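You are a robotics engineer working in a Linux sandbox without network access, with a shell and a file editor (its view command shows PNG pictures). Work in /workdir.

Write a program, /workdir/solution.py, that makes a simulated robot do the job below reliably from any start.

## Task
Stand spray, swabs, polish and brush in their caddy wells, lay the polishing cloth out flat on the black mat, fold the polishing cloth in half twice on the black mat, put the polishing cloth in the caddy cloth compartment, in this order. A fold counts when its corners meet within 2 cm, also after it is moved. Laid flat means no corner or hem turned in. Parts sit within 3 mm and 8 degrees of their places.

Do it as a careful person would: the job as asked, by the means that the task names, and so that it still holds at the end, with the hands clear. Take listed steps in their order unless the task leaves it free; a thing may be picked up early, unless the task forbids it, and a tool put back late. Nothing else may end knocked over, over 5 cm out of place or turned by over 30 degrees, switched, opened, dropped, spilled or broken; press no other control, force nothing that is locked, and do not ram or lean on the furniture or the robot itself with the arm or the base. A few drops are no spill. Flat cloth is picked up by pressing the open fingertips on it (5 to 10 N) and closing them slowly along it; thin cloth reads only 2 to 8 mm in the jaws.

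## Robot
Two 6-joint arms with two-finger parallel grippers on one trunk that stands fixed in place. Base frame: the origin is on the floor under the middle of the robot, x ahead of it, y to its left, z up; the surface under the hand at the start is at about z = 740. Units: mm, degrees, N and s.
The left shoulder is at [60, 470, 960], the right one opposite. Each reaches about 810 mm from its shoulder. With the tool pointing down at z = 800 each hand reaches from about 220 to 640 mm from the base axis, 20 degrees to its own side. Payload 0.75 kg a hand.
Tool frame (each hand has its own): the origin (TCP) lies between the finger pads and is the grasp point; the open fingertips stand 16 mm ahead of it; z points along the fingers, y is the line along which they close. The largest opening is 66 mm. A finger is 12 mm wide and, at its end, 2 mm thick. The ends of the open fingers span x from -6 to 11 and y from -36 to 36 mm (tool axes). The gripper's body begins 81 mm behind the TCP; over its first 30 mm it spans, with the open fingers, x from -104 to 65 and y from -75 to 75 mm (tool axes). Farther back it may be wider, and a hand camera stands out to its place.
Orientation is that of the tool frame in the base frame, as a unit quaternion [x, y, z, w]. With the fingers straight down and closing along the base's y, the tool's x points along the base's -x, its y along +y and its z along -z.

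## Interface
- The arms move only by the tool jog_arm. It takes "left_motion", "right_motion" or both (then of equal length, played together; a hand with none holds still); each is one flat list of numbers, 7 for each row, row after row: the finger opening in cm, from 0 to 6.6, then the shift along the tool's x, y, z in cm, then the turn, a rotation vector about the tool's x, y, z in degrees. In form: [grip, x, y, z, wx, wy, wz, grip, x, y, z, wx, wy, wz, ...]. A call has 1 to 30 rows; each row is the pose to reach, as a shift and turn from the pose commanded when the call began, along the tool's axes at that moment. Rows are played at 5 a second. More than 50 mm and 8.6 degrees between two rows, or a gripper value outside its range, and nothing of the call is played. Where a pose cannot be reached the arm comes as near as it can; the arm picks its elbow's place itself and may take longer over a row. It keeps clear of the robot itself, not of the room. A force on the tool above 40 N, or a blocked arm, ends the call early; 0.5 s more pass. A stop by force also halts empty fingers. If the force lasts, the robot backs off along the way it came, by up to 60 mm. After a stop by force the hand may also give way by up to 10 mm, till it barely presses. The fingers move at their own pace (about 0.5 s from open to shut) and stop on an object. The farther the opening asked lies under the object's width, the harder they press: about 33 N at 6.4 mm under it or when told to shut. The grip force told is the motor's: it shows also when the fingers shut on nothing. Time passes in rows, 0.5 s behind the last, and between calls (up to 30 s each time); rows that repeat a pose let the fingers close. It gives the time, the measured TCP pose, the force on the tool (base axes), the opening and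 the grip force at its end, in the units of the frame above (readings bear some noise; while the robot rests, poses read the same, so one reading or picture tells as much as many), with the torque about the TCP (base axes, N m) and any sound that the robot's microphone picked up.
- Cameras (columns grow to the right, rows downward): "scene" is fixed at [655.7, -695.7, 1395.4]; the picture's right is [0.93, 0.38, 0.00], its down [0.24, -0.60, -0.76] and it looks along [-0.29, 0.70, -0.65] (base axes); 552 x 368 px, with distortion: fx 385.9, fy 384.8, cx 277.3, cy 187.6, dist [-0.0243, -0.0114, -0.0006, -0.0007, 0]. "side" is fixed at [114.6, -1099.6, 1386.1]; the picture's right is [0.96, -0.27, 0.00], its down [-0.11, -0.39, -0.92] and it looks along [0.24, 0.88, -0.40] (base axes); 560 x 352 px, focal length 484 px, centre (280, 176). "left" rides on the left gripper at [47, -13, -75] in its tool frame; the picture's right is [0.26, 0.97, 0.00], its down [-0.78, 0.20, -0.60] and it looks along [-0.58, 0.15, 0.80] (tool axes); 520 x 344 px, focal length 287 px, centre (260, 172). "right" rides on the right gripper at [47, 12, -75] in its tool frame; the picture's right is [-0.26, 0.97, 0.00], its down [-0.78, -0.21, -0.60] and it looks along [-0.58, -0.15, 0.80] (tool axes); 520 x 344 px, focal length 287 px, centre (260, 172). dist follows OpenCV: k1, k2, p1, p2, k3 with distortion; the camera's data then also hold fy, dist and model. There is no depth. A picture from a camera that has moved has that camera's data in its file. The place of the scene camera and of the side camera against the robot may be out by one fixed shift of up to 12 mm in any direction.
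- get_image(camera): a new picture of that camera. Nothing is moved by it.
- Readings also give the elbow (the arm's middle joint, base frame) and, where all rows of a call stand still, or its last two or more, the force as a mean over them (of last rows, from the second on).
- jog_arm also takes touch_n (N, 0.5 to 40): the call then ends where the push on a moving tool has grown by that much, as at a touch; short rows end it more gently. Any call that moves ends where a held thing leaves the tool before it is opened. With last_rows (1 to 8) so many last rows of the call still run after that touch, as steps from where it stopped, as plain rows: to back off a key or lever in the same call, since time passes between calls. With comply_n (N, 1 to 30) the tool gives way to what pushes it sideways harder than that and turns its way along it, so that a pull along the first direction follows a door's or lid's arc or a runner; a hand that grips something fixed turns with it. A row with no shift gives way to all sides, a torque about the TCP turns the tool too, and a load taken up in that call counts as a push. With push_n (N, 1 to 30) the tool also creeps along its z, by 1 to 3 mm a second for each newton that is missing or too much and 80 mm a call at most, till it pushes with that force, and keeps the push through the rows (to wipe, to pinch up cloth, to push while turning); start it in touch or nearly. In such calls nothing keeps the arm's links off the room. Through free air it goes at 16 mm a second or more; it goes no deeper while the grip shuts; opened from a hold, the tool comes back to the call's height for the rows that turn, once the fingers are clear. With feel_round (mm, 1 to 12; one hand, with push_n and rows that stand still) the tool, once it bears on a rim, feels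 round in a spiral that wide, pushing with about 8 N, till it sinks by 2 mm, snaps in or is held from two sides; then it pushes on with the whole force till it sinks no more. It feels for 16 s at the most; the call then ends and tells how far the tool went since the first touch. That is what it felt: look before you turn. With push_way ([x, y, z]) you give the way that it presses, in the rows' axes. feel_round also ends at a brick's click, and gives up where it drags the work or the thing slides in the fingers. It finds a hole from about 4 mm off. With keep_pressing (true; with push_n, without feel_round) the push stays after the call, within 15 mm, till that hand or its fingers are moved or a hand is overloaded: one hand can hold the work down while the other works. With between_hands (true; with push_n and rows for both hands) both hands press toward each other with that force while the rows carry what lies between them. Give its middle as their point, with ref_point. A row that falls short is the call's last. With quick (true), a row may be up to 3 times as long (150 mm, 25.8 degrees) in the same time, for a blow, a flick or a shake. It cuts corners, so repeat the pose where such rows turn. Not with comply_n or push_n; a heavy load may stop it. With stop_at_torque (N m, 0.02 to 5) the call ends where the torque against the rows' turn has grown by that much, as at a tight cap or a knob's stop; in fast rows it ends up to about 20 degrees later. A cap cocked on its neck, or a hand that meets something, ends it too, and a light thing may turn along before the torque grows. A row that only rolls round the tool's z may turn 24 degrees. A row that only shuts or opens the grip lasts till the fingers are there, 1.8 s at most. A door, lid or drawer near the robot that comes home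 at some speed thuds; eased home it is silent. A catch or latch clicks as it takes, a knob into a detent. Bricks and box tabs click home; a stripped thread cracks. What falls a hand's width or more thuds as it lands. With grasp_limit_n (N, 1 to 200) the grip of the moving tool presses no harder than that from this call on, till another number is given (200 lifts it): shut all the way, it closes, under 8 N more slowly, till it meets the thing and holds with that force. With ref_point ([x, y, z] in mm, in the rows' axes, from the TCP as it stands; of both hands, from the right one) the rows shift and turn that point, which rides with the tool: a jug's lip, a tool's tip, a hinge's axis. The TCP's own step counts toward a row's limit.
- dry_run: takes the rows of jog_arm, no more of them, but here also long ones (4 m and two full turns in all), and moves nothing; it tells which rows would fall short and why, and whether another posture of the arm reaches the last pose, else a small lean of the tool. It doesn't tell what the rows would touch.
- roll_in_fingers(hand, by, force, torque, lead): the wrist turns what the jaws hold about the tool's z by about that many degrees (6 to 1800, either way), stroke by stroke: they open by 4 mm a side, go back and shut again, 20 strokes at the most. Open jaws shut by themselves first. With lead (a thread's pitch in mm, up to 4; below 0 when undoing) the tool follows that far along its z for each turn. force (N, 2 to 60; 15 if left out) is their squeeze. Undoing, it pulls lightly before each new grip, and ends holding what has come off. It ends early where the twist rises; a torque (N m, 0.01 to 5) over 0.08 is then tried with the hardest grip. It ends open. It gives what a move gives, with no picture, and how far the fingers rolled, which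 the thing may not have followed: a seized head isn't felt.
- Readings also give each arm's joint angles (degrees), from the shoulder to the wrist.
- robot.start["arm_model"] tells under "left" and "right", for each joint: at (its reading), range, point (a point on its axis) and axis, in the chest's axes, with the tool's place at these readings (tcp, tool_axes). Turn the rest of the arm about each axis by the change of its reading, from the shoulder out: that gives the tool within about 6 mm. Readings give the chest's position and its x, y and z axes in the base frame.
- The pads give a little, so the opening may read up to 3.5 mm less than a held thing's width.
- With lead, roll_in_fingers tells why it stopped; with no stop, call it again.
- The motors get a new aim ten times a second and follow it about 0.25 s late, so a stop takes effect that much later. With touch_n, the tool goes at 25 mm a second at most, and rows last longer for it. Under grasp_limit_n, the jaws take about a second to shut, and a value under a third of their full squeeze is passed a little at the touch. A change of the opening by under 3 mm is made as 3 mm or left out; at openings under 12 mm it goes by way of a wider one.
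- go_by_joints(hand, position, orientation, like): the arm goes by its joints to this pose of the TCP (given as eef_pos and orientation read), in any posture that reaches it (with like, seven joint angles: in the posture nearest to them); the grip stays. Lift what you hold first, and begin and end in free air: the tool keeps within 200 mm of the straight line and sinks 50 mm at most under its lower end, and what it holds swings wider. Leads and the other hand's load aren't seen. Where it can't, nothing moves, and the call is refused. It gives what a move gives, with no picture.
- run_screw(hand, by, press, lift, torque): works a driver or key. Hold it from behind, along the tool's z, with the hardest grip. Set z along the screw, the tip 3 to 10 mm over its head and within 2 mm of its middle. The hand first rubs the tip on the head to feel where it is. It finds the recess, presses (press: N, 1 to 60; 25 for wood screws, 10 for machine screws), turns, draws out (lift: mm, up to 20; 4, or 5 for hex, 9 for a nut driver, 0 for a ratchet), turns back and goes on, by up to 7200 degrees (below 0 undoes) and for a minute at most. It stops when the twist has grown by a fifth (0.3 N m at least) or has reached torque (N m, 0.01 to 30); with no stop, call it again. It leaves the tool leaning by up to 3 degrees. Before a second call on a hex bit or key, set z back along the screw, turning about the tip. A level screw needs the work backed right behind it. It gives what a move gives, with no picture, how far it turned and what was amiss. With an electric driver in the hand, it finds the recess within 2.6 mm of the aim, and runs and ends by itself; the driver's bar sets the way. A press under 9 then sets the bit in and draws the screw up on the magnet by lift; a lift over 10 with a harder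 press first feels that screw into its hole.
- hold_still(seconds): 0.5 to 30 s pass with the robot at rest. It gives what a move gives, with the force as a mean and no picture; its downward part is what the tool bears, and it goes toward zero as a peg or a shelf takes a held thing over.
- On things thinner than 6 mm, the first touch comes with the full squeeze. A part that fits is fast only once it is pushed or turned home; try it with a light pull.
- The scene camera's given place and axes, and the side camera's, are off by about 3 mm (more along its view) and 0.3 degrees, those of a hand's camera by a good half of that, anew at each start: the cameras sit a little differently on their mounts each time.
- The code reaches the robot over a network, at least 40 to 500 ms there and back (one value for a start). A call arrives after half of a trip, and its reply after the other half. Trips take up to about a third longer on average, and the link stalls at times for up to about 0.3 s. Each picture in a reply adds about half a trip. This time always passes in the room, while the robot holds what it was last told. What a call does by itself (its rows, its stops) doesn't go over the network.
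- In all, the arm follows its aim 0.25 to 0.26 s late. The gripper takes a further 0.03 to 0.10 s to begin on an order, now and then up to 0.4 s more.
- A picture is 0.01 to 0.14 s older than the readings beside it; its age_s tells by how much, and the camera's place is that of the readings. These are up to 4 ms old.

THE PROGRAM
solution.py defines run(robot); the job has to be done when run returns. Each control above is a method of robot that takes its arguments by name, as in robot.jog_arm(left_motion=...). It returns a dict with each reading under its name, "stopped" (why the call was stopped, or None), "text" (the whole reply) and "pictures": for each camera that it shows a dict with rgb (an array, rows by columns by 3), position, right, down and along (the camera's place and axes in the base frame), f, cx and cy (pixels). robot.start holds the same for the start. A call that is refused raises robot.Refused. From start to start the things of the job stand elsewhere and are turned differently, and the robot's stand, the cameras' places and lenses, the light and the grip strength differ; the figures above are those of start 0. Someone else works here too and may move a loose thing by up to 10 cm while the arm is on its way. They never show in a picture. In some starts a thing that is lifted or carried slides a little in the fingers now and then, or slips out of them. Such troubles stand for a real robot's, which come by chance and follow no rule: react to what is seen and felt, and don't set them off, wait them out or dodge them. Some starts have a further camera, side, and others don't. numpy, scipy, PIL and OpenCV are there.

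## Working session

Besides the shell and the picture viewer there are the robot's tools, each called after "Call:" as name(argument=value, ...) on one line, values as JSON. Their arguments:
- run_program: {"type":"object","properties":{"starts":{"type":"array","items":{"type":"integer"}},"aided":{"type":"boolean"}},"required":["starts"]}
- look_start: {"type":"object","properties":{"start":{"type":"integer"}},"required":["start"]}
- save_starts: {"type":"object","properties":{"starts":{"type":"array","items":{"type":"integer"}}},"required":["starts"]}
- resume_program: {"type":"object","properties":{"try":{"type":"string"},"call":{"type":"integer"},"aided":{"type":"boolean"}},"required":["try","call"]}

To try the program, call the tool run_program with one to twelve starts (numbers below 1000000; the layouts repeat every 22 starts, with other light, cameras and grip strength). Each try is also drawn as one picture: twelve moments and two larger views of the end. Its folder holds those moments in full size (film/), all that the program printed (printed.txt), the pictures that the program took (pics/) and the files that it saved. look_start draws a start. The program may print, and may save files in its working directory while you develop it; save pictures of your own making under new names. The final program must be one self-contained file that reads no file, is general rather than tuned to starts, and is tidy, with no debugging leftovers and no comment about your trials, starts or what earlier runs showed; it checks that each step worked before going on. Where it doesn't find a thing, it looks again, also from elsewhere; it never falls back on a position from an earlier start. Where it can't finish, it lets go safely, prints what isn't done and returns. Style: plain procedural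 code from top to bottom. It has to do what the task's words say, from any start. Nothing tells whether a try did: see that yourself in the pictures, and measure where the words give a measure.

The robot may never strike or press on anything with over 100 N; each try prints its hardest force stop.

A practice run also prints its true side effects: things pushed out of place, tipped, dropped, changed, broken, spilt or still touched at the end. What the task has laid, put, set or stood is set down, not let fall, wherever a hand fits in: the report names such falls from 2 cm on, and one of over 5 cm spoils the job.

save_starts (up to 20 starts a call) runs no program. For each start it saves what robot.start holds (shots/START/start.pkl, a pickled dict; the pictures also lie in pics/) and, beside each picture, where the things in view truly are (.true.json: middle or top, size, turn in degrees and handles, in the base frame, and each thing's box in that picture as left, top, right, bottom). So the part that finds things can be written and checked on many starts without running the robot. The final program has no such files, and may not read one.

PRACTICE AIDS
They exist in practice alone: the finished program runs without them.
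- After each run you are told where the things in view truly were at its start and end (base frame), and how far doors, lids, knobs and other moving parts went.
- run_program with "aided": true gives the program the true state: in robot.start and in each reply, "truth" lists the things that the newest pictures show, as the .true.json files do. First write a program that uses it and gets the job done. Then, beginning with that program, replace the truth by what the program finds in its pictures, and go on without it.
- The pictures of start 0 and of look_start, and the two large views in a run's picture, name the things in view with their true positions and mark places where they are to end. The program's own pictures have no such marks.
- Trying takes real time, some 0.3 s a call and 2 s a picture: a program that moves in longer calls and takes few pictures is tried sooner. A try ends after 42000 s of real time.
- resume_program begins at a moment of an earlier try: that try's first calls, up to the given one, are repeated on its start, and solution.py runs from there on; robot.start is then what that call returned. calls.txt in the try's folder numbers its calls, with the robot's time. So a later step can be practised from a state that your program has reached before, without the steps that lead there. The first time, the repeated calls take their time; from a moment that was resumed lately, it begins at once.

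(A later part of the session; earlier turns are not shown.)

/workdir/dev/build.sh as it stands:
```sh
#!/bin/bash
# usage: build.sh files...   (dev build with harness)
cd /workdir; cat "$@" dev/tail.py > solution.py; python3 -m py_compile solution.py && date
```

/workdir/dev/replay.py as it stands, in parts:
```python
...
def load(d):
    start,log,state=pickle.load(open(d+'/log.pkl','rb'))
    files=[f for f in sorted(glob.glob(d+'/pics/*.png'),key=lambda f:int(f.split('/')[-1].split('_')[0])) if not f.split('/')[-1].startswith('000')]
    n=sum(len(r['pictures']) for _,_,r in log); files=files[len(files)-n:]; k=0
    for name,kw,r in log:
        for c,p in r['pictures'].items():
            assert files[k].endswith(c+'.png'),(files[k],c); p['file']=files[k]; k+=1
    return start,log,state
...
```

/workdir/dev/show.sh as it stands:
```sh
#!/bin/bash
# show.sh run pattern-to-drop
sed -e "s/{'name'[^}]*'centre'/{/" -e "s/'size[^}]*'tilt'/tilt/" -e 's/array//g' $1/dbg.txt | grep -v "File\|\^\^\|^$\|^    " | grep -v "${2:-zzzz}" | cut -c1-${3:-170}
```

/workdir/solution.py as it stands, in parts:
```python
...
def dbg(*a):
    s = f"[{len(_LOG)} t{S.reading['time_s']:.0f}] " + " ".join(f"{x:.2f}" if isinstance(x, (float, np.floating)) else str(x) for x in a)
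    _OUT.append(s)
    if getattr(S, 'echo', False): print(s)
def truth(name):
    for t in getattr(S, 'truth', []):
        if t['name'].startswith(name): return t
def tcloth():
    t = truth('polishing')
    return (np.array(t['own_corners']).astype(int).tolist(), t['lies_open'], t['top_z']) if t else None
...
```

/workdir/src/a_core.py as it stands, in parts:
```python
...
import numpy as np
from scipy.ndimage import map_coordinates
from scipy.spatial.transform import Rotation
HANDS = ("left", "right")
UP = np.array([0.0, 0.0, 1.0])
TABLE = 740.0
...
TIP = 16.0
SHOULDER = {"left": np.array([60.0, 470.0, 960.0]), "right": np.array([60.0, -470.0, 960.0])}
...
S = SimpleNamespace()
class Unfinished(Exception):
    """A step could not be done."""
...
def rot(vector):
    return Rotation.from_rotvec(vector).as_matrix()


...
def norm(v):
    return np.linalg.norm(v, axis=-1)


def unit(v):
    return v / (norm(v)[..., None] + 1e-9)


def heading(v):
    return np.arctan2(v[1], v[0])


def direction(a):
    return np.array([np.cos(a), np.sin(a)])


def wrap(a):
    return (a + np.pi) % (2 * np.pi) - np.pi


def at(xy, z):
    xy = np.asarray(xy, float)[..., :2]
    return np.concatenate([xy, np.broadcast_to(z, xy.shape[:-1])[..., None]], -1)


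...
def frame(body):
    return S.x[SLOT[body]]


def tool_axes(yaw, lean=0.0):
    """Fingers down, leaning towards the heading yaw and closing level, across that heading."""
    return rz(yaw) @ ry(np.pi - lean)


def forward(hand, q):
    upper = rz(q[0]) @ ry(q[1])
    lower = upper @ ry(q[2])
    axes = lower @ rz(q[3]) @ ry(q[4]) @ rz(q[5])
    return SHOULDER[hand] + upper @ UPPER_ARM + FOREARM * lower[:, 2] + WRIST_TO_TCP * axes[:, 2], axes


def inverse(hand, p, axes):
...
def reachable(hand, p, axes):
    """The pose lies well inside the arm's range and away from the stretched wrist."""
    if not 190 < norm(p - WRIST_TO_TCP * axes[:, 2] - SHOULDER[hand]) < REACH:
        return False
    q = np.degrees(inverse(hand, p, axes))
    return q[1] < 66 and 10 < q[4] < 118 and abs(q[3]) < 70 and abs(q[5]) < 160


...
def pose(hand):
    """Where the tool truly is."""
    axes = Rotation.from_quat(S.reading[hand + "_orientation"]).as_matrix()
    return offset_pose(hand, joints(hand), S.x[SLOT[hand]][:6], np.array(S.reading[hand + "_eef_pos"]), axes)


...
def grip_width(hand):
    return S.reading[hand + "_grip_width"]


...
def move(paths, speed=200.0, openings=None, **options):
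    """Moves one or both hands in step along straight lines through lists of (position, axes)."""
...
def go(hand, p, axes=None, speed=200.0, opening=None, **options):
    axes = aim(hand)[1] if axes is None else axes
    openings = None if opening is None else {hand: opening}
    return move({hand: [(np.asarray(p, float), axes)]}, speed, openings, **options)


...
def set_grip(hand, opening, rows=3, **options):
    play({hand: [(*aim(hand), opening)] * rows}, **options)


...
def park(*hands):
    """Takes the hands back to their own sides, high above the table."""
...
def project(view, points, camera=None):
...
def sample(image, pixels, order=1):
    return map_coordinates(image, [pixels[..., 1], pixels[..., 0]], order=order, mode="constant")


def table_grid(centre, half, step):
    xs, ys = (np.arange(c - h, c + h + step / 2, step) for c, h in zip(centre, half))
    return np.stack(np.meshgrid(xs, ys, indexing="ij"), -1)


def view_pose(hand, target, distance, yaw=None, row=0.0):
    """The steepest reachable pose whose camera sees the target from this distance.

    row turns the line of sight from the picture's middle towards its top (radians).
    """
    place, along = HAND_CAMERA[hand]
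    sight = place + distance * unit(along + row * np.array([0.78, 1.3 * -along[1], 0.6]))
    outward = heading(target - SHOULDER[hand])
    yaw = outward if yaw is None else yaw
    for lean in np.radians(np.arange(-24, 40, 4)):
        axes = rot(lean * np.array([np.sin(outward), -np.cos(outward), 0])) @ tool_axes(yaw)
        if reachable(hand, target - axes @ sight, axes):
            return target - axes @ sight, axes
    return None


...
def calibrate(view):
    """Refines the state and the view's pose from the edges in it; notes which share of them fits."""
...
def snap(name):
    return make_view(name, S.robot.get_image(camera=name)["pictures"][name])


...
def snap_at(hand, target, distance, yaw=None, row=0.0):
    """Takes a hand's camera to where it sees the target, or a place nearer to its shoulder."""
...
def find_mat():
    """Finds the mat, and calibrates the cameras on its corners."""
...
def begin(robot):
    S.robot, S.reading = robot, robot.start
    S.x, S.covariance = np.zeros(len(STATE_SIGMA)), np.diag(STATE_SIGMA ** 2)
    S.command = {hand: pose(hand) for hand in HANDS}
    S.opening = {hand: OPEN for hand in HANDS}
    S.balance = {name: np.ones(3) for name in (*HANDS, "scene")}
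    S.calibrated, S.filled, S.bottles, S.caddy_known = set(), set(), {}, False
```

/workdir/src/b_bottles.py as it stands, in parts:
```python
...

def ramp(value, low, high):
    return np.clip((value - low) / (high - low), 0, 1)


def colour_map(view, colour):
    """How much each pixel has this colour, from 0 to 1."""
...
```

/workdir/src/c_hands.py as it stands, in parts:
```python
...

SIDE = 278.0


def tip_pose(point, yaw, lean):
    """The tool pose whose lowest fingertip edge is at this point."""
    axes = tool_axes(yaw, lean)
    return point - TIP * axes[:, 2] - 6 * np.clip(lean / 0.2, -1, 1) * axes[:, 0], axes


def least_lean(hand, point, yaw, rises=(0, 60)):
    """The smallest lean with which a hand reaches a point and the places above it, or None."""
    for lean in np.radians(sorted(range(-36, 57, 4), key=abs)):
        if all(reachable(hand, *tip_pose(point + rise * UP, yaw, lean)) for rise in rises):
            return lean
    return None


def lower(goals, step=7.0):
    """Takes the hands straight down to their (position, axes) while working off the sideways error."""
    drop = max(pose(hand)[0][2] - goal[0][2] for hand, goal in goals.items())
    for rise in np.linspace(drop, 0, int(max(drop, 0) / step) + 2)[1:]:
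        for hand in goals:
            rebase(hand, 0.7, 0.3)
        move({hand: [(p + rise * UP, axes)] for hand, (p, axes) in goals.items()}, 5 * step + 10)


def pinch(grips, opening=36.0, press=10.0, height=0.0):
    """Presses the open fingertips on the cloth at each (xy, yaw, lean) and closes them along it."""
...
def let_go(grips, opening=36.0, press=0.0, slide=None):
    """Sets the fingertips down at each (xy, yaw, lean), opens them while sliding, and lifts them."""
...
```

Call:
run_program(starts=[0,22,2,24,9,31,11,20], aided=true)

```text
start 0: the program ran to its end; ended at 29 s after 17 calls; force stops 0; side effects: none; picture: runs/011_start0/film.png
truly, at the start (base frame, mm): spray bottle middle [293.0, 143.0, 791.0], turned 93.0 degrees; swab tube middle [340.0, 249.0, 781.0], turned -36.0 degrees; polish bottle middle [308.0, 427.0, 777.0], turned 44.0 degrees; lens brush middle [363.0, 410.0, 780.0], turned -122.0 degrees; polishing cloth middle [544.0, -66.0, 756.0], its own corners [[564.0, 45.0, 741.0], [556.0, -48.0, 741.0], [621.0, -171.0, 745.0], [433.0, -35.0, 741.0]], 31% lying open; black mat top [479.0, -76.0, 740.0], turned -93.0 degrees; caddy cloth compartment top [495.0, 229.0, 744.0], turned -93.0 degrees; disc care caddy middle [497.0, 269.0, 753.0], turned -93.0 degrees
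truly, at the end (base frame, mm): spray bottle middle [293.0, 143.0, 791.0], turned 93.0 degrees; swab tube middle [340.0, 249.0, 781.0], turned -36.0 degrees; polish bottle middle [308.0, 427.0, 777.0], turned 44.0 degrees; lens brush middle [363.0, 410.0, 780.0], turned -122.0 degrees; polishing cloth middle [544.0, -66.0, 756.0], its own corners [[564.0, 45.0, 741.0], [556.0, -48.0, 741.0], [621.0, -171.0, 745.0], [433.0, -35.0, 741.0]], 31% lying open; black mat top [479.0, -76.0, 740.0], turned -93.0 degrees; caddy cloth compartment top [495.0, 229.0, 744.0], turned -93.0 degrees; disc care caddy middle [497.0, 269.0, 753.0], turned -93.0 degrees

    raise Unfinished('reach')
<run_path>.Unfinished: reach

start 22: the program ran to its end; ended at 25 s after 17 calls; force stops 0; side effects: none; picture: runs/011_start22/film.png
truly, at the start (base frame, mm): spray bottle middle [293.0, 143.0, 791.0], turned 93.0 degrees; swab tube middle [340.0, 249.0, 781.0], turned -36.0 degrees; polish bottle middle [308.0, 427.0, 777.0], turned 44.0 degrees; lens brush middle [363.0, 410.0, 780.0], turned -122.0 degrees; polishing cloth middle [544.0, -66.0, 756.0], its own corners [[564.0, 45.0, 741.0], [556.0, -48.0, 741.0], [621.0, -171.0, 745.0], [433.0, -35.0, 741.0]], 31% lying open; black mat top [479.0, -76.0, 740.0], turned -93.0 degrees; caddy cloth compartment top [495.0, 229.0, 744.0], turned -93.0 degrees; disc care caddy middle [497.0, 269.0, 753.0], turned -93.0 degrees
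truly, at the end (base frame, mm): spray bottle middle [293.0, 143.0, 791.0], turned 93.0 degrees; swab tube middle [340.0, 249.0, 781.0], turned -36.0 degrees; polish bottle middle [308.0, 427.0, 777.0], turned 44.0 degrees; lens brush middle [363.0, 410.0, 780.0], turned -122.0 degrees; polishing cloth middle [544.0, -66.0, 756.0], its own corners [[564.0, 45.0, 741.0], [556.0, -48.0, 741.0], [621.0, -171.0, 745.0], [433.0, -35.0, 741.0]], 31% lying open; black mat top [479.0, -76.0, 740.0], turned -93.0 degrees; caddy cloth compartment top [495.0, 229.0, 744.0], turned -93.0 degrees; disc care caddy middle [497.0, 269.0, 753.0], turned -93.0 degrees

    raise Unfinished('reach')
<run_path>.Unfinished: reach

start 2: the program ran to its end; ended at 26 s after 17 calls; force stops 0; side effects: none; picture: runs/011_start2/film.png
truly, at the start (base frame, mm): spray bottle middle [320.0, 141.0, 791.0], turned 13.0 degrees; swab tube middle [345.0, 429.0, 781.0], turned -164.0 degrees; polish bottle middle [362.0, 231.0, 777.0], turned -114.0 degrees; lens brush middle [348.0, 370.0, 780.0], turned -121.0 degrees; polishing cloth middle [557.0, -151.0, 754.0], its own corners [[552.0, -34.0, 741.0], [571.0, -123.0, 742.0], [655.0, -274.0, 741.0], [438.0, -162.0, 741.0]], 34% lying open; black mat top [496.0, -123.0, 740.0], turned -96.0 degrees; caddy cloth compartment top [527.0, 181.0, 744.0], turned -96.0 degrees; disc care caddy middle [531.0, 220.0, 753.0], turned -96.0 degrees
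truly, at the end (base frame, mm): spray bottle middle [320.0, 141.0, 791.0], turned 13.0 degrees; swab tube middle [345.0, 429.0, 781.0], turned -164.0 degrees; polish bottle middle [362.0, 231.0, 777.0], turned -114.0 degrees; lens brush middle [348.0, 370.0, 780.0], turned -121.0 degrees; polishing cloth middle [557.0, -151.0, 754.0], its own corners [[552.0, -34.0, 741.0], [571.0, -123.0, 742.0], [655.0, -274.0, 741.0], [438.0, -162.0, 741.0]], 34% lying open; black mat top [496.0, -123.0, 740.0], turned -96.0 degrees; caddy cloth compartment top [527.0, 181.0, 744.0], turned -96.0 degrees; disc care caddy middle [531.0, 220.0, 753.0], turned -96.0 degrees

    raise Unfinished('reach')
<run_path>.Unfinished: reach

start 24: the program ran to its end; ended at 29 s after 17 calls; force stops 0; side effects: none; picture: runs/011_start24/film.png
truly, at the start (base frame, mm): spray bottle middle [320.0, 141.0, 791.0], turned 13.0 degrees; swab tube middle [345.0, 429.0, 781.0], turned -164.0 degrees; polish bottle middle [362.0, 231.0, 777.0], turned -114.0 degrees; lens brush middle [348.0, 370.0, 780.0], turned -121.0 degrees; polishing cloth middle [557.0, -151.0, 754.0], its own corners [[552.0, -34.0, 741.0], [571.0, -123.0, 742.0], [655.0, -274.0, 741.0], [438.0, -162.0, 741.0]], 34% lying open; black mat top [496.0, -124.0, 740.0], turned -96.0 degrees; caddy cloth compartment top [527.0, 180.0, 744.0], turned -96.0 degrees; disc care caddy middle [531.0, 220.0, 753.0], turned -96.0 degrees
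truly, at the end (base frame, mm): spray bottle middle [320.0, 141.0, 791.0], turned 13.0 degrees; swab tube middle [345.0, 429.0, 781.0], turned -164.0 degrees; polish bottle middle [362.0, 231.0, 777.0], turned -114.0 degrees; lens brush middle [348.0, 370.0, 780.0], turned -121.0 degrees; polishing cloth middle [557.0, -151.0, 754.0], its own corners [[552.0, -34.0, 741.0], [571.0, -123.0, 742.0], [655.0, -274.0, 741.0], [438.0, -162.0, 741.0]], 34% lying open; black mat top [496.0, -124.0, 740.0], turned -96.0 degrees; caddy cloth compartment top [527.0, 180.0, 744.0], turned -96.0 degrees; disc care caddy middle [531.0, 220.0, 753.0], turned -96.0 degrees

    raise Unfinished('reach')
<run_path>.Unfinished: reach

start 9: the program ran to its end; ended at 31 s after 17 calls; force stops 0; side effects: none; picture: runs/011_start9/film.png
truly, at the start (base frame, mm): spray bottle middle [327.0, 120.0, 791.0], turned 142.0 degrees; swab tube middle [288.0, 260.0, 781.0], turned 54.0 degrees; polish bottle middle [360.0, 430.0, 777.0], turned 46.0 degrees; lens brush middle [336.0, 306.0, 780.0], turned -128.0 degrees; polishing cloth middle [576.0, -143.0, 752.0], its own corners [[578.0, -27.0, 741.0], [567.0, -126.0, 741.0], [633.0, -312.0, 741.0], [455.0, -129.0, 741.0]], 40% lying open; black mat top [474.0, -100.0, 740.0], turned -93.0 degrees; caddy cloth compartment top [488.0, 205.0, 744.0], turned -93.0 degrees; disc care caddy middle [490.0, 244.0, 753.0], turned -93.0 degrees
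truly, at the end (base frame, mm): spray bottle middle [327.0, 120.0, 791.0], turned 142.0 degrees; swab tube middle [288.0, 260.0, 781.0], turned 54.0 degrees; polish bottle middle [360.0, 430.0, 777.0], turned 46.0 degrees; lens brush middle [336.0, 306.0, 780.0], turned -128.0 degrees; polishing cloth middle [576.0, -143.0, 752.0], its own corners [[578.0, -27.0, 741.0], [567.0, -126.0, 741.0], [633.0, -312.0, 741.0], [455.0, -129.0, 741.0]], 40% lying open; black mat top [474.0, -100.0, 740.0], turned -93.0 degrees; caddy cloth compartment top [488.0, 205.0, 744.0], turned -93.0 degrees; disc care caddy middle [490.0, 244.0, 753.0], turned -93.0 degrees

    raise Unfinished('reach')
<run_path>.Unfinished: reach

start 31: the program ran to its end; ended at 29 s after 17 calls; force stops 0; side effects: none; picture: runs/011_start31/film.png
truly, at the start (base frame, mm): spray bottle middle [327.0, 120.0, 791.0], turned 142.0 degrees; swab tube middle [288.0, 261.0, 781.0], turned 54.0 degrees; polish bottle middle [360.0, 430.0, 777.0], turned 46.0 degrees; lens brush middle [336.0, 306.0, 780.0], turned -128.0 degrees; polishing cloth middle [576.0, -143.0, 752.0], its own corners [[578.0, -27.0, 741.0], [567.0, -126.0, 741.0], [633.0, -312.0, 741.0], [455.0, -129.0, 741.0]], 40% lying open; black mat top [474.0, -100.0, 740.0], turned -93.0 degrees; caddy cloth compartment top [488.0, 205.0, 744.0], turned -93.0 degrees; disc care caddy middle [490.0, 245.0, 753.0], turned -93.0 degrees
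truly, at the end (base frame, mm): spray bottle middle [327.0, 120.0, 791.0], turned 142.0 degrees; swab tube middle [288.0, 261.0, 781.0], turned 54.0 degrees; polish bottle middle [360.0, 430.0, 777.0], turned 46.0 degrees; lens brush middle [336.0, 306.0, 780.0], turned -128.0 degrees; polishing cloth middle [576.0, -143.0, 752.0], its own corners [[578.0, -27.0, 741.0], [567.0, -126.0, 741.0], [633.0, -312.0, 741.0], [455.0, -129.0, 741.0]], 40% lying open; black mat top [474.0, -100.0, 740.0], turned -93.0 degrees; caddy cloth compartment top [488.0, 205.0, 744.0], turned -93.0 degrees; disc care caddy middle [490.0, 245.0, 753.0], turned -93.0 degrees

    raise Unfinished('reach')
<run_path>.Unfinished: reach

start 11: the program ran to its end; ended at 25 s after 17 calls; force stops 0; side effects: none; picture: runs/011_start11/film.png
truly, at the start (base frame, mm): spray bottle middle [332.0, 174.0, 791.0], turned 32.0 degrees; swab tube middle [333.0, 430.0, 781.0], turned -113.0 degrees; polish bottle middle [333.0, 301.0, 777.0], turned -166.0 degrees; lens brush middle [298.0, 376.0, 780.0], turned -84.0 degrees; polishing cloth middle [520.0, -192.0, 753.0], its own corners [[526.0, -79.0, 741.0], [533.0, -176.0, 741.0], [573.0, -352.0, 741.0], [392.0, -190.0, 741.0]], 37% lying open; black mat top [471.0, -85.0, 740.0], turned -93.0 degrees; caddy cloth compartment top [489.0, 220.0, 744.0], turned -93.0 degrees; disc care caddy middle [492.0, 260.0, 753.0], turned -93.0 degrees
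truly, at the end (base frame, mm): spray bottle middle [332.0, 174.0, 791.0], turned 32.0 degrees; swab tube middle [333.0, 430.0, 781.0], turned -113.0 degrees; polish bottle middle [333.0, 301.0, 777.0], turned -166.0 degrees; lens brush middle [298.0, 376.0, 780.0], turned -84.0 degrees; polishing cloth middle [520.0, -192.0, 753.0], its own corners [[526.0, -79.0, 741.0], [533.0, -176.0, 741.0], [573.0, -352.0, 741.0], [392.0, -190.0, 741.0]], 37% lying open; black mat top [471.0, -85.0, 740.0], turned -93.0 degrees; caddy cloth compartment top [489.0, 220.0, 744.0], turned -93.0 degrees; disc care caddy middle [492.0, 260.0, 753.0], turned -93.0 degrees

    raise Unfinished('reach')
<run_path>.Unfinished: reach

start 20: the program ran to its end; ended at 25 s after 17 calls; force stops 0; side effects: none; picture: runs/011_start20/film.png
truly, at the start (base frame, mm): spray bottle middle [323.0, 125.0, 791.0], turned -116.0 degrees; swab tube middle [433.0, 429.0, 781.0], turned 98.0 degrees; polish bottle middle [324.0, 452.0, 777.0], turned -38.0 degrees; lens brush middle [312.0, 247.0, 780.0], turned -62.0 degrees; polishing cloth middle [507.0, -162.0, 754.0], its own corners [[504.0, -54.0, 741.0], [521.0, -135.0, 741.0], [581.0, -305.0, 741.0], [434.0, -156.0, 741.0]], 34% lying open; black mat top [488.0, -94.0, 740.0], turned -92.0 degrees; caddy cloth compartment top [501.0, 211.0, 744.0], turned -92.0 degrees; disc care caddy middle [502.0, 250.0, 753.0], turned -92.0 degrees
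truly, at the end (base frame, mm): spray bottle middle [323.0, 125.0, 791.0], turned -116.0 degrees; swab tube middle [433.0, 429.0, 781.0], turned 98.0 degrees; polish bottle middle [324.0, 452.0, 777.0], turned -38.0 degrees; lens brush middle [312.0, 247.0, 780.0], turned -62.0 degrees; polishing cloth middle [507.0, -162.0, 754.0], its own corners [[504.0, -54.0, 741.0], [521.0, -135.0, 741.0], [581.0, -305.0, 741.0], [434.0, -156.0, 741.0]], 34% lying open; black mat top [488.0, -94.0, 740.0], turned -92.0 degrees; caddy cloth compartment top [501.0, 211.0, 744.0], turned -92.0 degrees; disc care caddy middle [502.0, 250.0, 753.0], turned -92.0 degrees

    raise Unfinished('reach')
<run_path>.Unfinished: reach
```

```bash
cd /workdir && dev/show.sh runs/011_start0 | head -5; cat > dev/t_reach.py <<'E'
exec(open('src/a_core.py').read()); exec(open('src/c_hands.py').read())
np.set_printoptions(precision=0,suppress=True,linewidth=200)
for hand in HANDS[:1]:
  for d in (350,450,550,600,640,680,720,750):
    out=[]
    for rel in (-90,-60,-45,-30,0,180,150):
        p=at(SHOULDER[hand][:2]+d*direction(-0.9),TABLE); l=least_lean(hand,p,-0.9+np.radians(rel))
        out.append(f'{rel}:{"--" if l is None else int(round(np.degrees(l)))}')
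    print(d,out)
for d,l in ((640,30),(680,40),(720,48),(740,55)):
    p=at(SHOULDER['left'][:2]+d*direction(-0.9),TABLE); q=tip_pose(p,-0.9,np.radians(l)); print(d,l,np.degrees(inverse('left',*q)),norm(q[0]-200*q[1][:,2]-SHOULDER['left']))
E
python3 dev/t_reach.py
```

```text
[0 t0] /workdir/runs/011_start0 [ 655.7 -695.7 1395.4]
[0 t0] variant {'press': -3, 'slide': 0, 'fold': (22, 0.0), 'tilt': 0.0, 'f2': (65, 5, 0.0, 50)}
[17 t29] CLOTH ([[564, 45, 741], [556, -48, 741], [621, -171, 745], [433, -35, 741]], 0.31, 789.0)
Traceback (most recent call last):
<run_path>.Unfinished: reach
350 ['-90:0', '-60:0', '-45:0', '-30:0', '0:0', '180:--', '150:0']
450 ['-90:0', '-60:0', '-45:0', '-30:0', '0:0', '180:--', '150:0']
550 ['-90:0', '-60:0', '-45:0', '-30:0', '0:0', '180:--', '150:0']
600 ['-90:--', '-60:12', '-45:8', '-30:8', '0:8', '180:--', '150:-8']
640 ['-90:--', '-60:--', '-45:24', '-30:20', '0:20', '180:--', '150:-20']
680 ['-90:--', '-60:--', '-45:--', '-30:36', '0:32', '180:--', '150:-36']
720 ['-90:--', '-60:--', '-45:--', '-30:--', '0:48', '180:--', '150:--']
750 ['-90:--', '-60:--', '-45:--', '-30:--', '0:--', '180:--', '150:--']
640 30 [-52.  55.  66.   0.  29.  -0.] 538.0297582154648
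680 40 [-52.  59.  62.   0.  19.  -0.] 548.102008088579
720 48 [-52.  66.  52.   0.  14.  -0.] 567.9519757469337
740 55 [-52.  69.  49.   0.   7.  -0.] 573.7974967954863
```

```bash
cd /workdir && python3 - <<'E'
import cv2,glob,numpy as np
ims=[]
for f in ['shots/0/pics/000_scene.png','shots/0/pics/000_side.png','shots/9/pics/000_scene.png','runs/011_start0/pics/'+sorted(__import__('os').listdir('runs/011_start0/pics'))[-1]]:
    f=f.replace('.true.json','.png').replace('.json','.png'); im=cv2.imread(f); ims.append(cv2.resize(im,(780,520),interpolation=cv2.INTER_CUBIC))
cv2.imwrite('view/a.png',np.vstack([np.hstack(ims[:2]),np.hstack(ims[2:])]))
E
```

```text
(no output)
```

View /workdir/view/a.png

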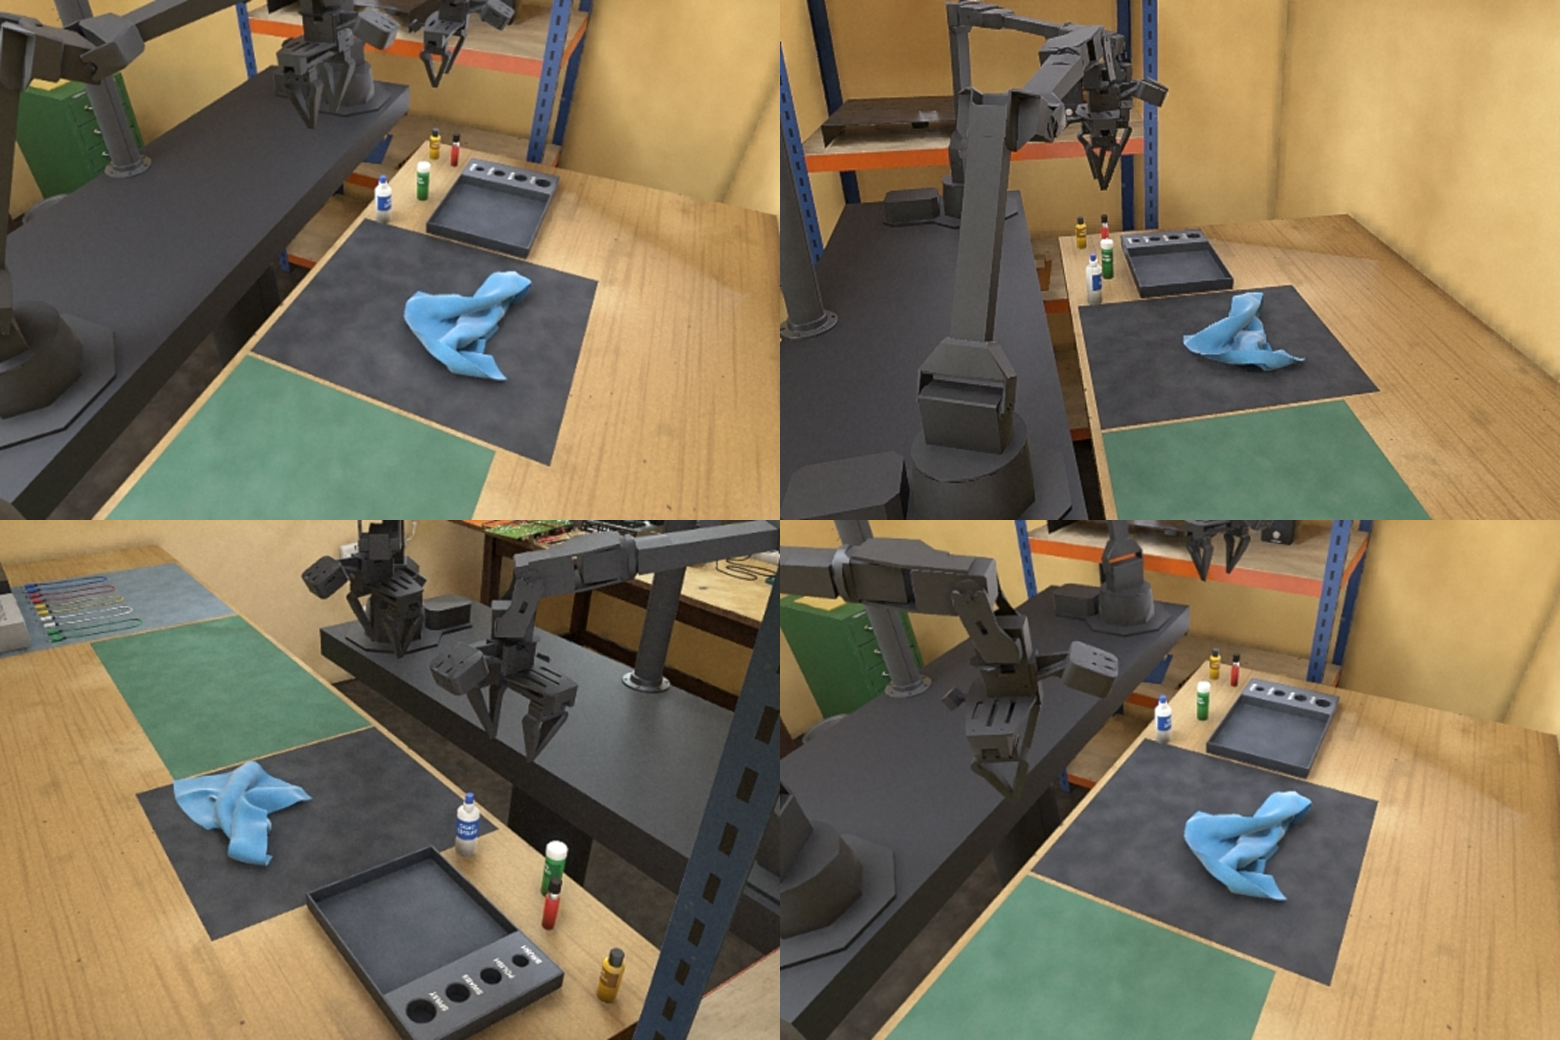

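```bash
cd /workdir && cat > src/c_see.py <<'E'


# ---------------------------------------------------------------- seeing the cloth

SIDE = 278.0
CELL = 1.5


def cloth_colour(view):
    r, g, b = np.moveaxis(view.rgb / view.light[..., None], -1, 0)
    return ramp(b - r, 0.12, 0.42) * ramp(b - g, -0.05, 0.05) * ramp(g - r, 0.03, 0.13)


def cloth_layers(views, xy, z):
    """For each view, how cloth-coloured these points look; nan where it does not see them."""
    layers = []
    for view in views:
        pixels = project(view, at(xy, z))
        layers.append(np.where(sample(view.free, pixels) > 0.99, sample(cloth_colour(view), pixels), np.nan))
    return np.array(layers)


def map_cloth(views, z=TABLE + 1):
    """The outline of what all views show as cloth at this height, or None."""
    grid = table_grid(frame("mat")[:2] + [20, 40], (380, 420), CELL)
    layers = cloth_layers(views, grid, z)
    shown = np.nan_to_num(np.fmin.reduce(layers)) > 0.5
    shown = cv2.morphologyEx(shown.astype(np.uint8), cv2.MORPH_OPEN, np.ones((3, 3), np.uint8))
    contours = cv2.findContours(shown, cv2.RETR_EXTERNAL, cv2.CHAIN_APPROX_NONE)[0]
    contour = max(contours, key=cv2.contourArea, default=None)
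    if contour is None or cv2.contourArea(contour) * CELL ** 2 < 3000:
        return None
    edge = gaussian_filter1d(grid[contour[:, 0, 1], contour[:, 0, 0]], 1.2, axis=0, mode="wrap")
    if cv2.contourArea(edge.astype(np.float32), True) < 0:
        edge = edge[::-1]
    length = np.r_[0, np.cumsum(norm(np.diff(edge, axis=0)))]
    edge = np.stack([np.interp(np.arange(length[-1]), length, column) for column in edge.T], -1)
    inward = unit(np.roll(edge, -2, 0) - np.roll(edge, 2, 0))[:, ::-1] * [-1, 1]
    edge -= CELL / 2 * inward
    moments = cv2.moments(edge.astype(np.float32))
    unseen = np.isnan(cloth_layers(views, edge - 5 * inward, z)).all(0)
    return SimpleNamespace(views=views, edge=edge, area=moments["m00"], unseen=edge[unseen],
                           middle=np.array([moments["m10"], moments["m01"]]) / moments["m00"])


def see_cloth(guess, spread=70.0):
    """Maps the cloth with both hands' cameras, and looks again where its outline leaves their sight."""
    views = []
    for _ in range(3):
        for hand in HANDS:
            across = direction(heading(guess - SHOULDER[hand][:2]) + np.pi / 2)
            for shift in (-spread, spread):
                views.append(calibrate(snap_at(hand, at(guess + shift * across, TABLE), 400, row=0.05)))
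            park(hand)
        cloth = map_cloth(views)
        if cloth and len(cloth.unseen) < 8:
            return cloth
        guess, spread = (cloth.unseen.mean(0), spread) if cloth else (frame("mat")[:2], 2 * spread)
    return cloth


def fit_line(points):
    """A point on the line through these points, its direction from first to last, and their scatter."""
    middle = points.mean(0)
    _, sizes, axes = np.linalg.svd(points - middle, full_matrices=False)
    return middle, axes[0] * np.sign(axes[0] @ (points[-1] - points[0])), sizes[1] / len(points) ** 0.5


def find_corners(cloth):
    """The points of the outline, each with how much it looks like one of the cloth's own corners."""
    edge, count = cloth.edge, len(cloth.edge)
    ahead, behind = unit(np.roll(edge, -18, 0) - edge), unit(edge - np.roll(edge, 18, 0))
    bend = np.arctan2(behind[:, 0] * ahead[:, 1] - behind[:, 1] * ahead[:, 0], (ahead * behind).sum(1))
    corners = []
    for i in np.flatnonzero((bend > 0.8) & (bend == maximum_filter1d(bend, 31, mode="wrap"))):
        (a, u, _), (b, v, _) = (fit_line(edge[(i + sign * np.arange(5, 26)) % count]) for sign in (1, -1))
        point = a + u * np.linalg.lstsq(np.c_[u, -v], b - a, rcond=None)[0][0]
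        angle, bisector = np.arccos(np.clip(u @ v, -1, 1)), unit(u + v)
        point = point if norm(point - edge[i]) < 10 else edge[i]
        ring = table_grid((0, 0), (12, 12), 1.0).reshape(-1, 2)
        ring = ring[norm(ring) < 12]
        inside = unit(ring) @ bisector > np.cos(angle / 2)
        wrong = np.abs(cloth_layers(cloth.views, point + ring, TABLE + 1) - inside).mean(1)
        wrong = wrong[np.isfinite(wrong)]
        corners.append(SimpleNamespace(index=i, point=point, bisector=heading(bisector), angle=angle,
                                       round=norm(point - edge[i]), wrong=wrong))
    return corners
E
python3 - <<'E'
s=open('/workdir/src/a_core.py').read()
s=s.replace("from scipy.ndimage import map_coordinates","from scipy.ndimage import gaussian_filter1d, map_coordinates, maximum_filter1d")
s=s.replace('''def at(xy, z):''','''def ramp(value, low, high):
    return np.clip((value - low) / (high - low), 0, 1)


def at(xy, z):''')
s=s.replace('''def forward(hand, q):''','''def leaning(hand, point, yaw, lean):
    """Fingers closing across the heading yaw, then leaning away from the shoulder."""
    outward = heading(point - SHOULDER[hand])
    return rot(lean * np.array([np.sin(outward), -np.cos(outward), 0])) @ tool_axes(yaw)


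def forward(hand, q):''')
s=s.replace('''    outward = heading(target - SHOULDER[hand])
    yaw = outward if yaw is None else yaw
    for lean in np.radians(np.arange(-24, 40, 4)):
        axes = rot(lean * np.array([np.sin(outward), -np.cos(outward), 0])) @ tool_axes(yaw)
''','''    yaw = heading(target - SHOULDER[hand]) if yaw is None else yaw
    for lean in np.radians(np.arange(-24, 40, 4)):
        axes = leaning(hand, target, yaw, lean)
''')
open('/workdir/src/a_core.py','w').write(s)
s=open('/workdir/src/b_bottles.py').read()
s=s.replace('''def ramp(value, low, high):
    return np.clip((value - low) / (high - low), 0, 1)


''','')
open('/workdir/src/b_bottles.py','w').write(s)
s=open('/workdir/src/c_hands.py').read()
s=s.replace('''SIDE = 278.0

''','''# balls that enclose a hand: middle in the tool's frame, and radius
HAND_BALLS = np.array([(-80, 0, -112, 34), (0, -40, -95, 34), (0, 40, -95, 34), (45, 0, -85, 24),
                       (0, 0, -150, 45), (0, 0, -200, 45), (0, 0, -40, 30)], float)


def hand_gap(first, second):
    """The free room between two hands at these poses."""
    a, b = (p + HAND_BALLS[:, :3] @ axes.T for p, axes in (first, second))
    return (norm(a[:, None] - b) - HAND_BALLS[:, 3] - HAND_BALLS[:, 3:]).min()

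''')
s=s.replace('''def lower(goals''','''def air_pose(hand, point, yaw, least=0.0):
    """The most upright pose that holds the fingertips at a point in the air."""
    for lean in np.arange(least, 1.3, 0.03):
        axes = leaning(hand, point, yaw, lean)
        if reachable(hand, point - TIP * axes[:, 2], axes):
            return point - TIP * axes[:, 2], axes
    return None


def lower(goals''')
open('/workdir/src/c_hands.py','w').write(s)
E
cat > dev/e7.py <<'E'

import os
def corners():
    snap('scene'); t=truth('polishing'); dbg('CLOTH', tcloth()); return np.array(t['own_corners'])[:,:2]
def see(k=None):
    c=corners(); cl=see_cloth(c.mean(0)); dbg('SEEN',len(cl.views)); cs=find_corners(cl); out=[]
    for i in k or []:
        n=min(cs,key=lambda q:norm(q.point-c[i])); dbg('corner',i,c[i],n.point,np.degrees(n.angle),np.degrees(n.bisector),n.round,n.wrong*100)
        out.append((n.point,n.bisector) if norm(n.point-c[i])<15 else (c[i],heading(cl.middle-c[i])))
    return out or c
def show(c):
    snap_at('right',at(c,TABLE),430,0.3,0.1); dbg('CLOTH',tcloth()); park('right')
def best_grip(hand,xy,yaws):
    for y in yaws:
        l=least_lean(hand,at(xy,TABLE),y)
        if l is not None: return xy,y,l
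    raise Unfinished('reach')
def plan(hand,c,b,end,bf):
    xy=c+28*direction(b); o0=heading(xy-SHOULDER[hand][:2]); o1=heading(end-SHOULDER[hand][:2]); opts=[]
    for rel in np.radians(np.arange(-150,151,10)):
        l=least_lean(hand,at(xy,TABLE),o0+rel); turn=wrap(bf-b)
        if l is not None and abs(rel+turn-(o1-o0))<2.3: opts.append((abs(l)+0.3*abs(np.sin(o0+rel-b))+0.1*abs(rel),(xy,o0+rel,l),turn))
    return min(opts,key=lambda o:o[0])[1:] if opts else None
def run(robot):
    begin(robot); V=variant(int(os.getcwd().split('start')[-1])); dbg('variant',V)
    park(*HANDS); find_mat()
    (c3,b3),(c2,b2)=see([3,2])
    if norm(c3-SHOULDER['left'][:2])>660:
        xy=c3+28*direction(b3); g=best_grip('right',xy,[b3+k*0.2 for k in range(9)]); pinch({'right':g}); to=np.array([350.,0]); turn=wrap(-0.9-b3)*0.7
        move({'right':[air_pose('right',at(xy+(to-xy)*s,TABLE+25),g[1]+turn*s) for s in (0.3,0.6,1)]},100)
        let_go({'right':best_grip('right',to,[g[1]+turn])},press=V['press']); park('right')
        (c3,b3),(c2,b2)=see([3,2])
    m=frame('mat'); cy=min(0,m[1]+45); xn=max(m[0]-70-139,250)
    (gl,tl),(gr,tr)=plan('left',c3,b3,np.array([xn,cy+110]),-np.pi/4),plan('right',c2,b2,np.array([xn,cy-110]),np.pi/4)
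    dbg('grips',gl,tl,gr,tr)
    pinch({'left':gl,'right':gr}); snap('left'); snap('right')
    yl,yr=gl[1]+tl,gr[1]+tr; hl,hr=[139-20-18*abs(np.cos(y))-4*abs(np.sin(y))+4 for y in (yl,yr)]
    def both(x,z,lean=0.15): return {'left':[air_pose('left',np.array([x,cy+hl,z]),yl,lean)],'right':[air_pose('right',np.array([x,cy-hr,z]),yr,lean)]}
    mid0=(gl[0]+gr[0])/2; e0=heading(gr[0]-gl[0]); d0=norm(gr[0]-gl[0]); path={h:[] for h in HANDS}
    for s,z in ((0,90),(0.25,180),(0.5,250),(0.75,290),(1,300)):
        mid=mid0+(np.array([xn+230,cy])-mid0)*s; e=direction(e0+wrap(-np.pi/2-e0)*s)*(d0+(hl+hr-d0)*s)/2
        path['left'].append(air_pose('left',at(mid-e,TABLE+z),gl[1]+tl*s,0.15)); path['right'].append(air_pose('right',at(mid+e,TABLE+z),gr[1]+tr*s,0.15))
    dbg('gap',[int(hand_gap(a,b)) for a,b in zip(*path.values())])
    move(path,130)
    move(both(xn+320,TABLE+285),130); robot.hold_still(seconds=1); corners(); dbg([ (pose(h)[0],grip_width(h)) for h in HANDS])
    move(both(xn+190,TABLE+150),120); corners()
    move(both(xn+60,TABLE+30),120)
    move(both(xn+20,TABLE+14,0),60); corners()
    let_go({'left':((xn+15,cy+hl),yl,0.0),'right':((xn+15,cy-hr),yr,0.0)},press=V['press'],slide={'left':V['slide']*direction(3*np.pi/4),'right':V['slide']*direction(-3*np.pi/4)})
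    park(*HANDS); c=see()
    if truth('polishing')['lies_open']<0.85: return
    # fold 1: far corners (0 left, 1 right) onto the near ones
    u=unit(c[0]+c[1]-c[2]-c[3]); v=np.array([-u[1],u[0]]); a=heading(u)
    o=V['fold']
    off={'left':-20*u-o[0]*v,'right':-20*u+o[0]*v}; yaw={'left':a-o[1],'right':a+o[1]}
    src={'left':c[0]+off['left'],'right':c[1]+off['right']}
    dst={'left':c[3]+20*u-o[0]*v,'right':c[2]+20*u+o[0]*v}
    g={h:best_grip(h,src[h],[yaw[h]+k*0.1*(-1 if h=='left' else 1) for k in range(8)]) for h in HANDS}; yaw={h:g[h][1] for h in HANDS}
    pinch(g); corners()
    inw={'left':-v*12,'right':v*12}
    path={h:[air_pose(h,at(src[h]+inw[h]+(dst[h]-src[h])*s,TABLE+z),yaw[h]) for s,z in ((0.1,55),(0.3,95),(0.5,105),(0.7,90),(0.9,50),(1.0,25))] for h in HANDS}
    move(path,100); corners()
    let_go({h:(dst[h]+inw[h],yaw[h],0.0) for h in HANDS},press=-6)
    park(*HANDS); c=corners(); show(c.mean(0)+70*u)
    # fold 2: the right end onto the left
    r=(c[1]+c[2])/2; l=(c[0]+c[3])/2; w=unit(l-r); u=np.array([w[1],-w[0]]); 
    k=V['f2']; src=r+k[0]*u+k[1]*w; dst=l+k[0]*u-k[1]*w; yaw=heading(w)+k[2]
    g=best_grip('right',src,[yaw]); pinch({'right':g},opening=k[3]); corners()
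    path=[air_pose('right',at(src+(dst-src)*s,TABLE+z),yaw) for s,z in ((0.1,55),(0.3,95),(0.5,105),(0.7,90),(0.9,55),(1.0,30))]
    move({'right':path},100); corners()
    p,ax=air_pose('right',at(dst,TABLE+14),yaw); lower({'right':(p,ax)}); set_grip('right',36); go('right',p+70*UP,speed=80)
    park('right'); c=corners(); show(c.mean(0)+70*u-70*w)
E
cat > dev/v.py <<'E'
def variant(s):
    k=[0,22,2,24,9,31,11,20].index(s)
    return dict(press=[-3,5][k%2],slide=[0,0,14,14][k%4],fold=[(22,0.0),(20,0.78)][k//4],f2=[(65,5,0.0,50),(65,22,-1.57,36)][k//2%2])
E
cat > dev/mock.py <<'E'
"""offline kinematic check of solution.py: perfect arms, scripted vision"""
import pickle,json,sys,os,numpy as np
def setup(G,st):
    start=pickle.load(open(f'/workdir/shots/{st%22}/start.pkl','rb')); R=G['Rotation']
    T={}
    for c in ('scene','left','right'):
        t=json.load(open(f'/workdir/shots/{st%22}/pics/000_{c}.true.json'))
        for a in (t if isinstance(t,list) else t['things']): T[a['name']]=a
    class M:
        Refused=Exception
        def __init__(s):
            s.start=start; s.r=dict(start,stopped=None,pictures={}); s.P={h:(np.array(start[h+'_eef_pos']),R.from_quat(start[h+'_orientation']).as_matrix()) for h in G['HANDS']}; s.n=0; s.q={}
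        def jog_arm(s,**kw):
            s.n+=1; rows={h:np.reshape(kw[h+'_motion'],(-1,7)) for h in s.P if h+'_motion' in kw}; P0=dict(s.P); warn=set()
            for i in range(len(next(iter(rows.values())))):
                for h in rows:
                    r=rows[h][i]; p,a=P0[h]; p,a=p+a@r[1:4]*10,a@G['rot'](np.radians(r[4:]))
                    if np.linalg.norm(p-s.P[h][0])>50 or np.linalg.norm(G['rotvec'](a@s.P[h][1].T))>0.15: warn.add('step '+h)
                    s.P[h]=(p,a); q=np.degrees(G['inverse'](h,p,a)); d=np.linalg.norm(p-200*a[:,2]-G['SHOULDER'][h])
                    if d>600 or q[1]>69 or not 4<q[4]<125 or abs(q[5])>172 or (h in s.q and np.abs(q-s.q[h]).max()>40): warn.add(f'{h} d{d//20*20} q{(q//20*20).astype(int)}')
                    s.q[h]=q; qq=q*[-1,1,1,-1,1,-1] if h=='left' else q
                    s.r.update({h+'_eef_pos':list(p),h+'_orientation':list(R.from_matrix(a).as_quat()),h+'_joint angles':[qq[0],qq[1],0,*qq[2:]],h+'_grip_width':max(r[0]*10,2.0)})
                if G['hand_gap'](*s.P.values())<10: warn.add('hands close')
            s.r['time_s']+=0.2*(i+1)+0.5
            if warn: print('  call',s.n,sorted(warn)[:3],[f.lineno for f in __import__('traceback').extract_stack()[:-1] if f.filename=='sol'])
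            return dict(s.r)
        def hold_still(s,**kw): return dict(s.r)
    return M(),T
E
cat > dev/t_mock7.py <<'E'
exec(open('dev/mock.py').read())
for st in (0,22,2,24,9,31,11,20):
    G={}; exec(compile(open('/workdir/solution.py').read(),'sol','exec'),G); m,T=setup(G,st); S=G['S']; print(st)
    os.getcwd=lambda:f'start{st}'
    def fm(): t=T['black mat']; S.x[30:33]=[*t['top'][:2],np.radians(t['yaw']+90)]
    c=np.array(T['polishing cloth']['own_corners'])[:,:2]; st8={'n':0}
    def see(k=None):
        global c
        if k:
            st8['n']+=1
            if st8['n']==2: return [(np.array([335.,20]),-0.9),(np.array([450.,-200]),2.0)]
            e=G['heading'](c[2]-c[3]); return [(c[3],e+.17),(c[2],e+3)]
        mt=S.x[30:33]; cy=min(0,mt[1]+45); xn=max(mt[0]-209,250)-5
        c=np.array([[xn+278,cy+139],[xn+278,cy-139],[xn,cy-139],[xn,cy+139]]); r=c.copy(); c[0]=c[3]; c[1]=c[2]; return r
    G.update(find_mat=fm,see=see,snap=lambda n:None,corners=lambda:c,truth=lambda n:{'lies_open':1},tcloth=lambda:0)
    G['_run'](m); print('  ',[o for o in G['_OUT'] if 'gap' in o or 'grips' in o], int(m.r['time_s']))
E
dev/build.sh src/a_core.py src/c_see.py src/c_hands.py dev/v.py dev/e7.py; python3 dev/t_mock7.py 2>&1 | cut -c1-250 | tail -40
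```

```text
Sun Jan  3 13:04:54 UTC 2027
  call 26 ['hands close'] [785, 730, 227, 203]
  call 27 ['hands close'] [793, 227, 203]
  call 70 ['right d600.0 q[ 60  60   0   0  80 -40]'] [821, 269, 227, 203]
   ['[0 t26] grips (array([352.4,  -1.9]), np.float64(-1.0160967856715974), np.float64(0.0)) 0.11 (array([ 438.3, -174.5]), np.float64(1.8847299812056826), np.float64(0.0)) -1.21', '[0 t37] gap [-8, 2, 22, 60, 92]'] 112
31
  call 19 ['hands close'] [785, 721, 227, 203]
  call 20 ['hands close'] [785, 724, 715, 227, 203]
  call 21 ['hands close'] [785, 724, 715, 227, 203]
  call 22 ['hands close'] [785, 724, 715, 227, 203]
  call 23 ['hands close'] [785, 724, 715, 227, 203]
  call 24 ['hands close'] [785, 727, 227, 203]
  call 25 ['hands close'] [785, 729, 203]
  call 26 ['hands close'] [785, 730, 227, 203]
  call 27 ['hands close'] [793, 227, 203]
  call 70 ['right d600.0 q[ 60  60   0   0  80 -40]'] [821, 269, 227, 203]
   ['[0 t26] grips (array([352.4,  -1.9]), np.float64(-1.0160967856715974), np.float64(0.0)) 0.11 (array([ 438.3, -174.5]), np.float64(1.8847299812056826), np.float64(0.0)) -1.21', '[0 t37] gap [-8, 2, 22, 60, 92]'] 113
11
  call 19 ['hands close'] [785, 721, 227, 203]
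  call 20 ['hands close'] [785, 724, 715, 227, 203]
  call 21 ['hands close'] [785, 724, 715, 227, 203]
  call 22 ['hands close'] [785, 724, 715, 227, 203]
  call 23 ['hands close'] [785, 724, 715, 227, 203]
  call 24 ['hands close'] [785, 727, 227, 203]
  call 25 ['hands close'] [785, 729, 203]
  call 26 ['hands close'] [785, 730, 227, 203]
  call 27 ['hands close'] [793, 227, 203]
  call 70 ['right d600.0 q[ 60  60   0   0 100  60]', 'right d600.0 q[60 60 20  0 80 60]'] [821, 269, 227, 203]
   ['[0 t26] grips (array([352.4,  -1.9]), np.float64(-1.0160967856715974), np.float64(0.0)) 0.11 (array([ 438.3, -174.5]), np.float64(1.8847299812056826), np.float64(0.0)) -1.21', '[0 t38] gap [-8, 2, 18, 52, 84]'] 112
20
  call 19 ['hands close'] [785, 721, 227, 203]
  call 20 ['hands close'] [785, 724, 715, 227, 203]
  call 21 ['hands close'] [785, 724, 715, 227, 203]
  call 22 ['hands close'] [785, 724, 715, 227, 203]
  call 23 ['hands close'] [785, 724, 715, 227, 203]
  call 24 ['hands close'] [785, 727, 227, 203]
  call 25 ['hands close'] [785, 729, 203]
  call 26 ['hands close'] [785, 730, 227, 203]
  call 27 ['hands close'] [793, 227, 203]
  call 70 ['right d600.0 q[ 60  40  20 -20  80  60]', 'right d600.0 q[ 60  60   0 -20 100  60]'] [821, 269, 227, 203]
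   ['[0 t27] grips (array([352.4,  -1.9]), np.float64(-1.0160967856715974), np.float64(0.0)) 0.11 (array([ 438.3, -174.5]), np.float64(1.8847299812056826), np.float64(0.0)) -1.21', '[0 t38] gap [-8, 2, 21, 60, 96]'] 113
```

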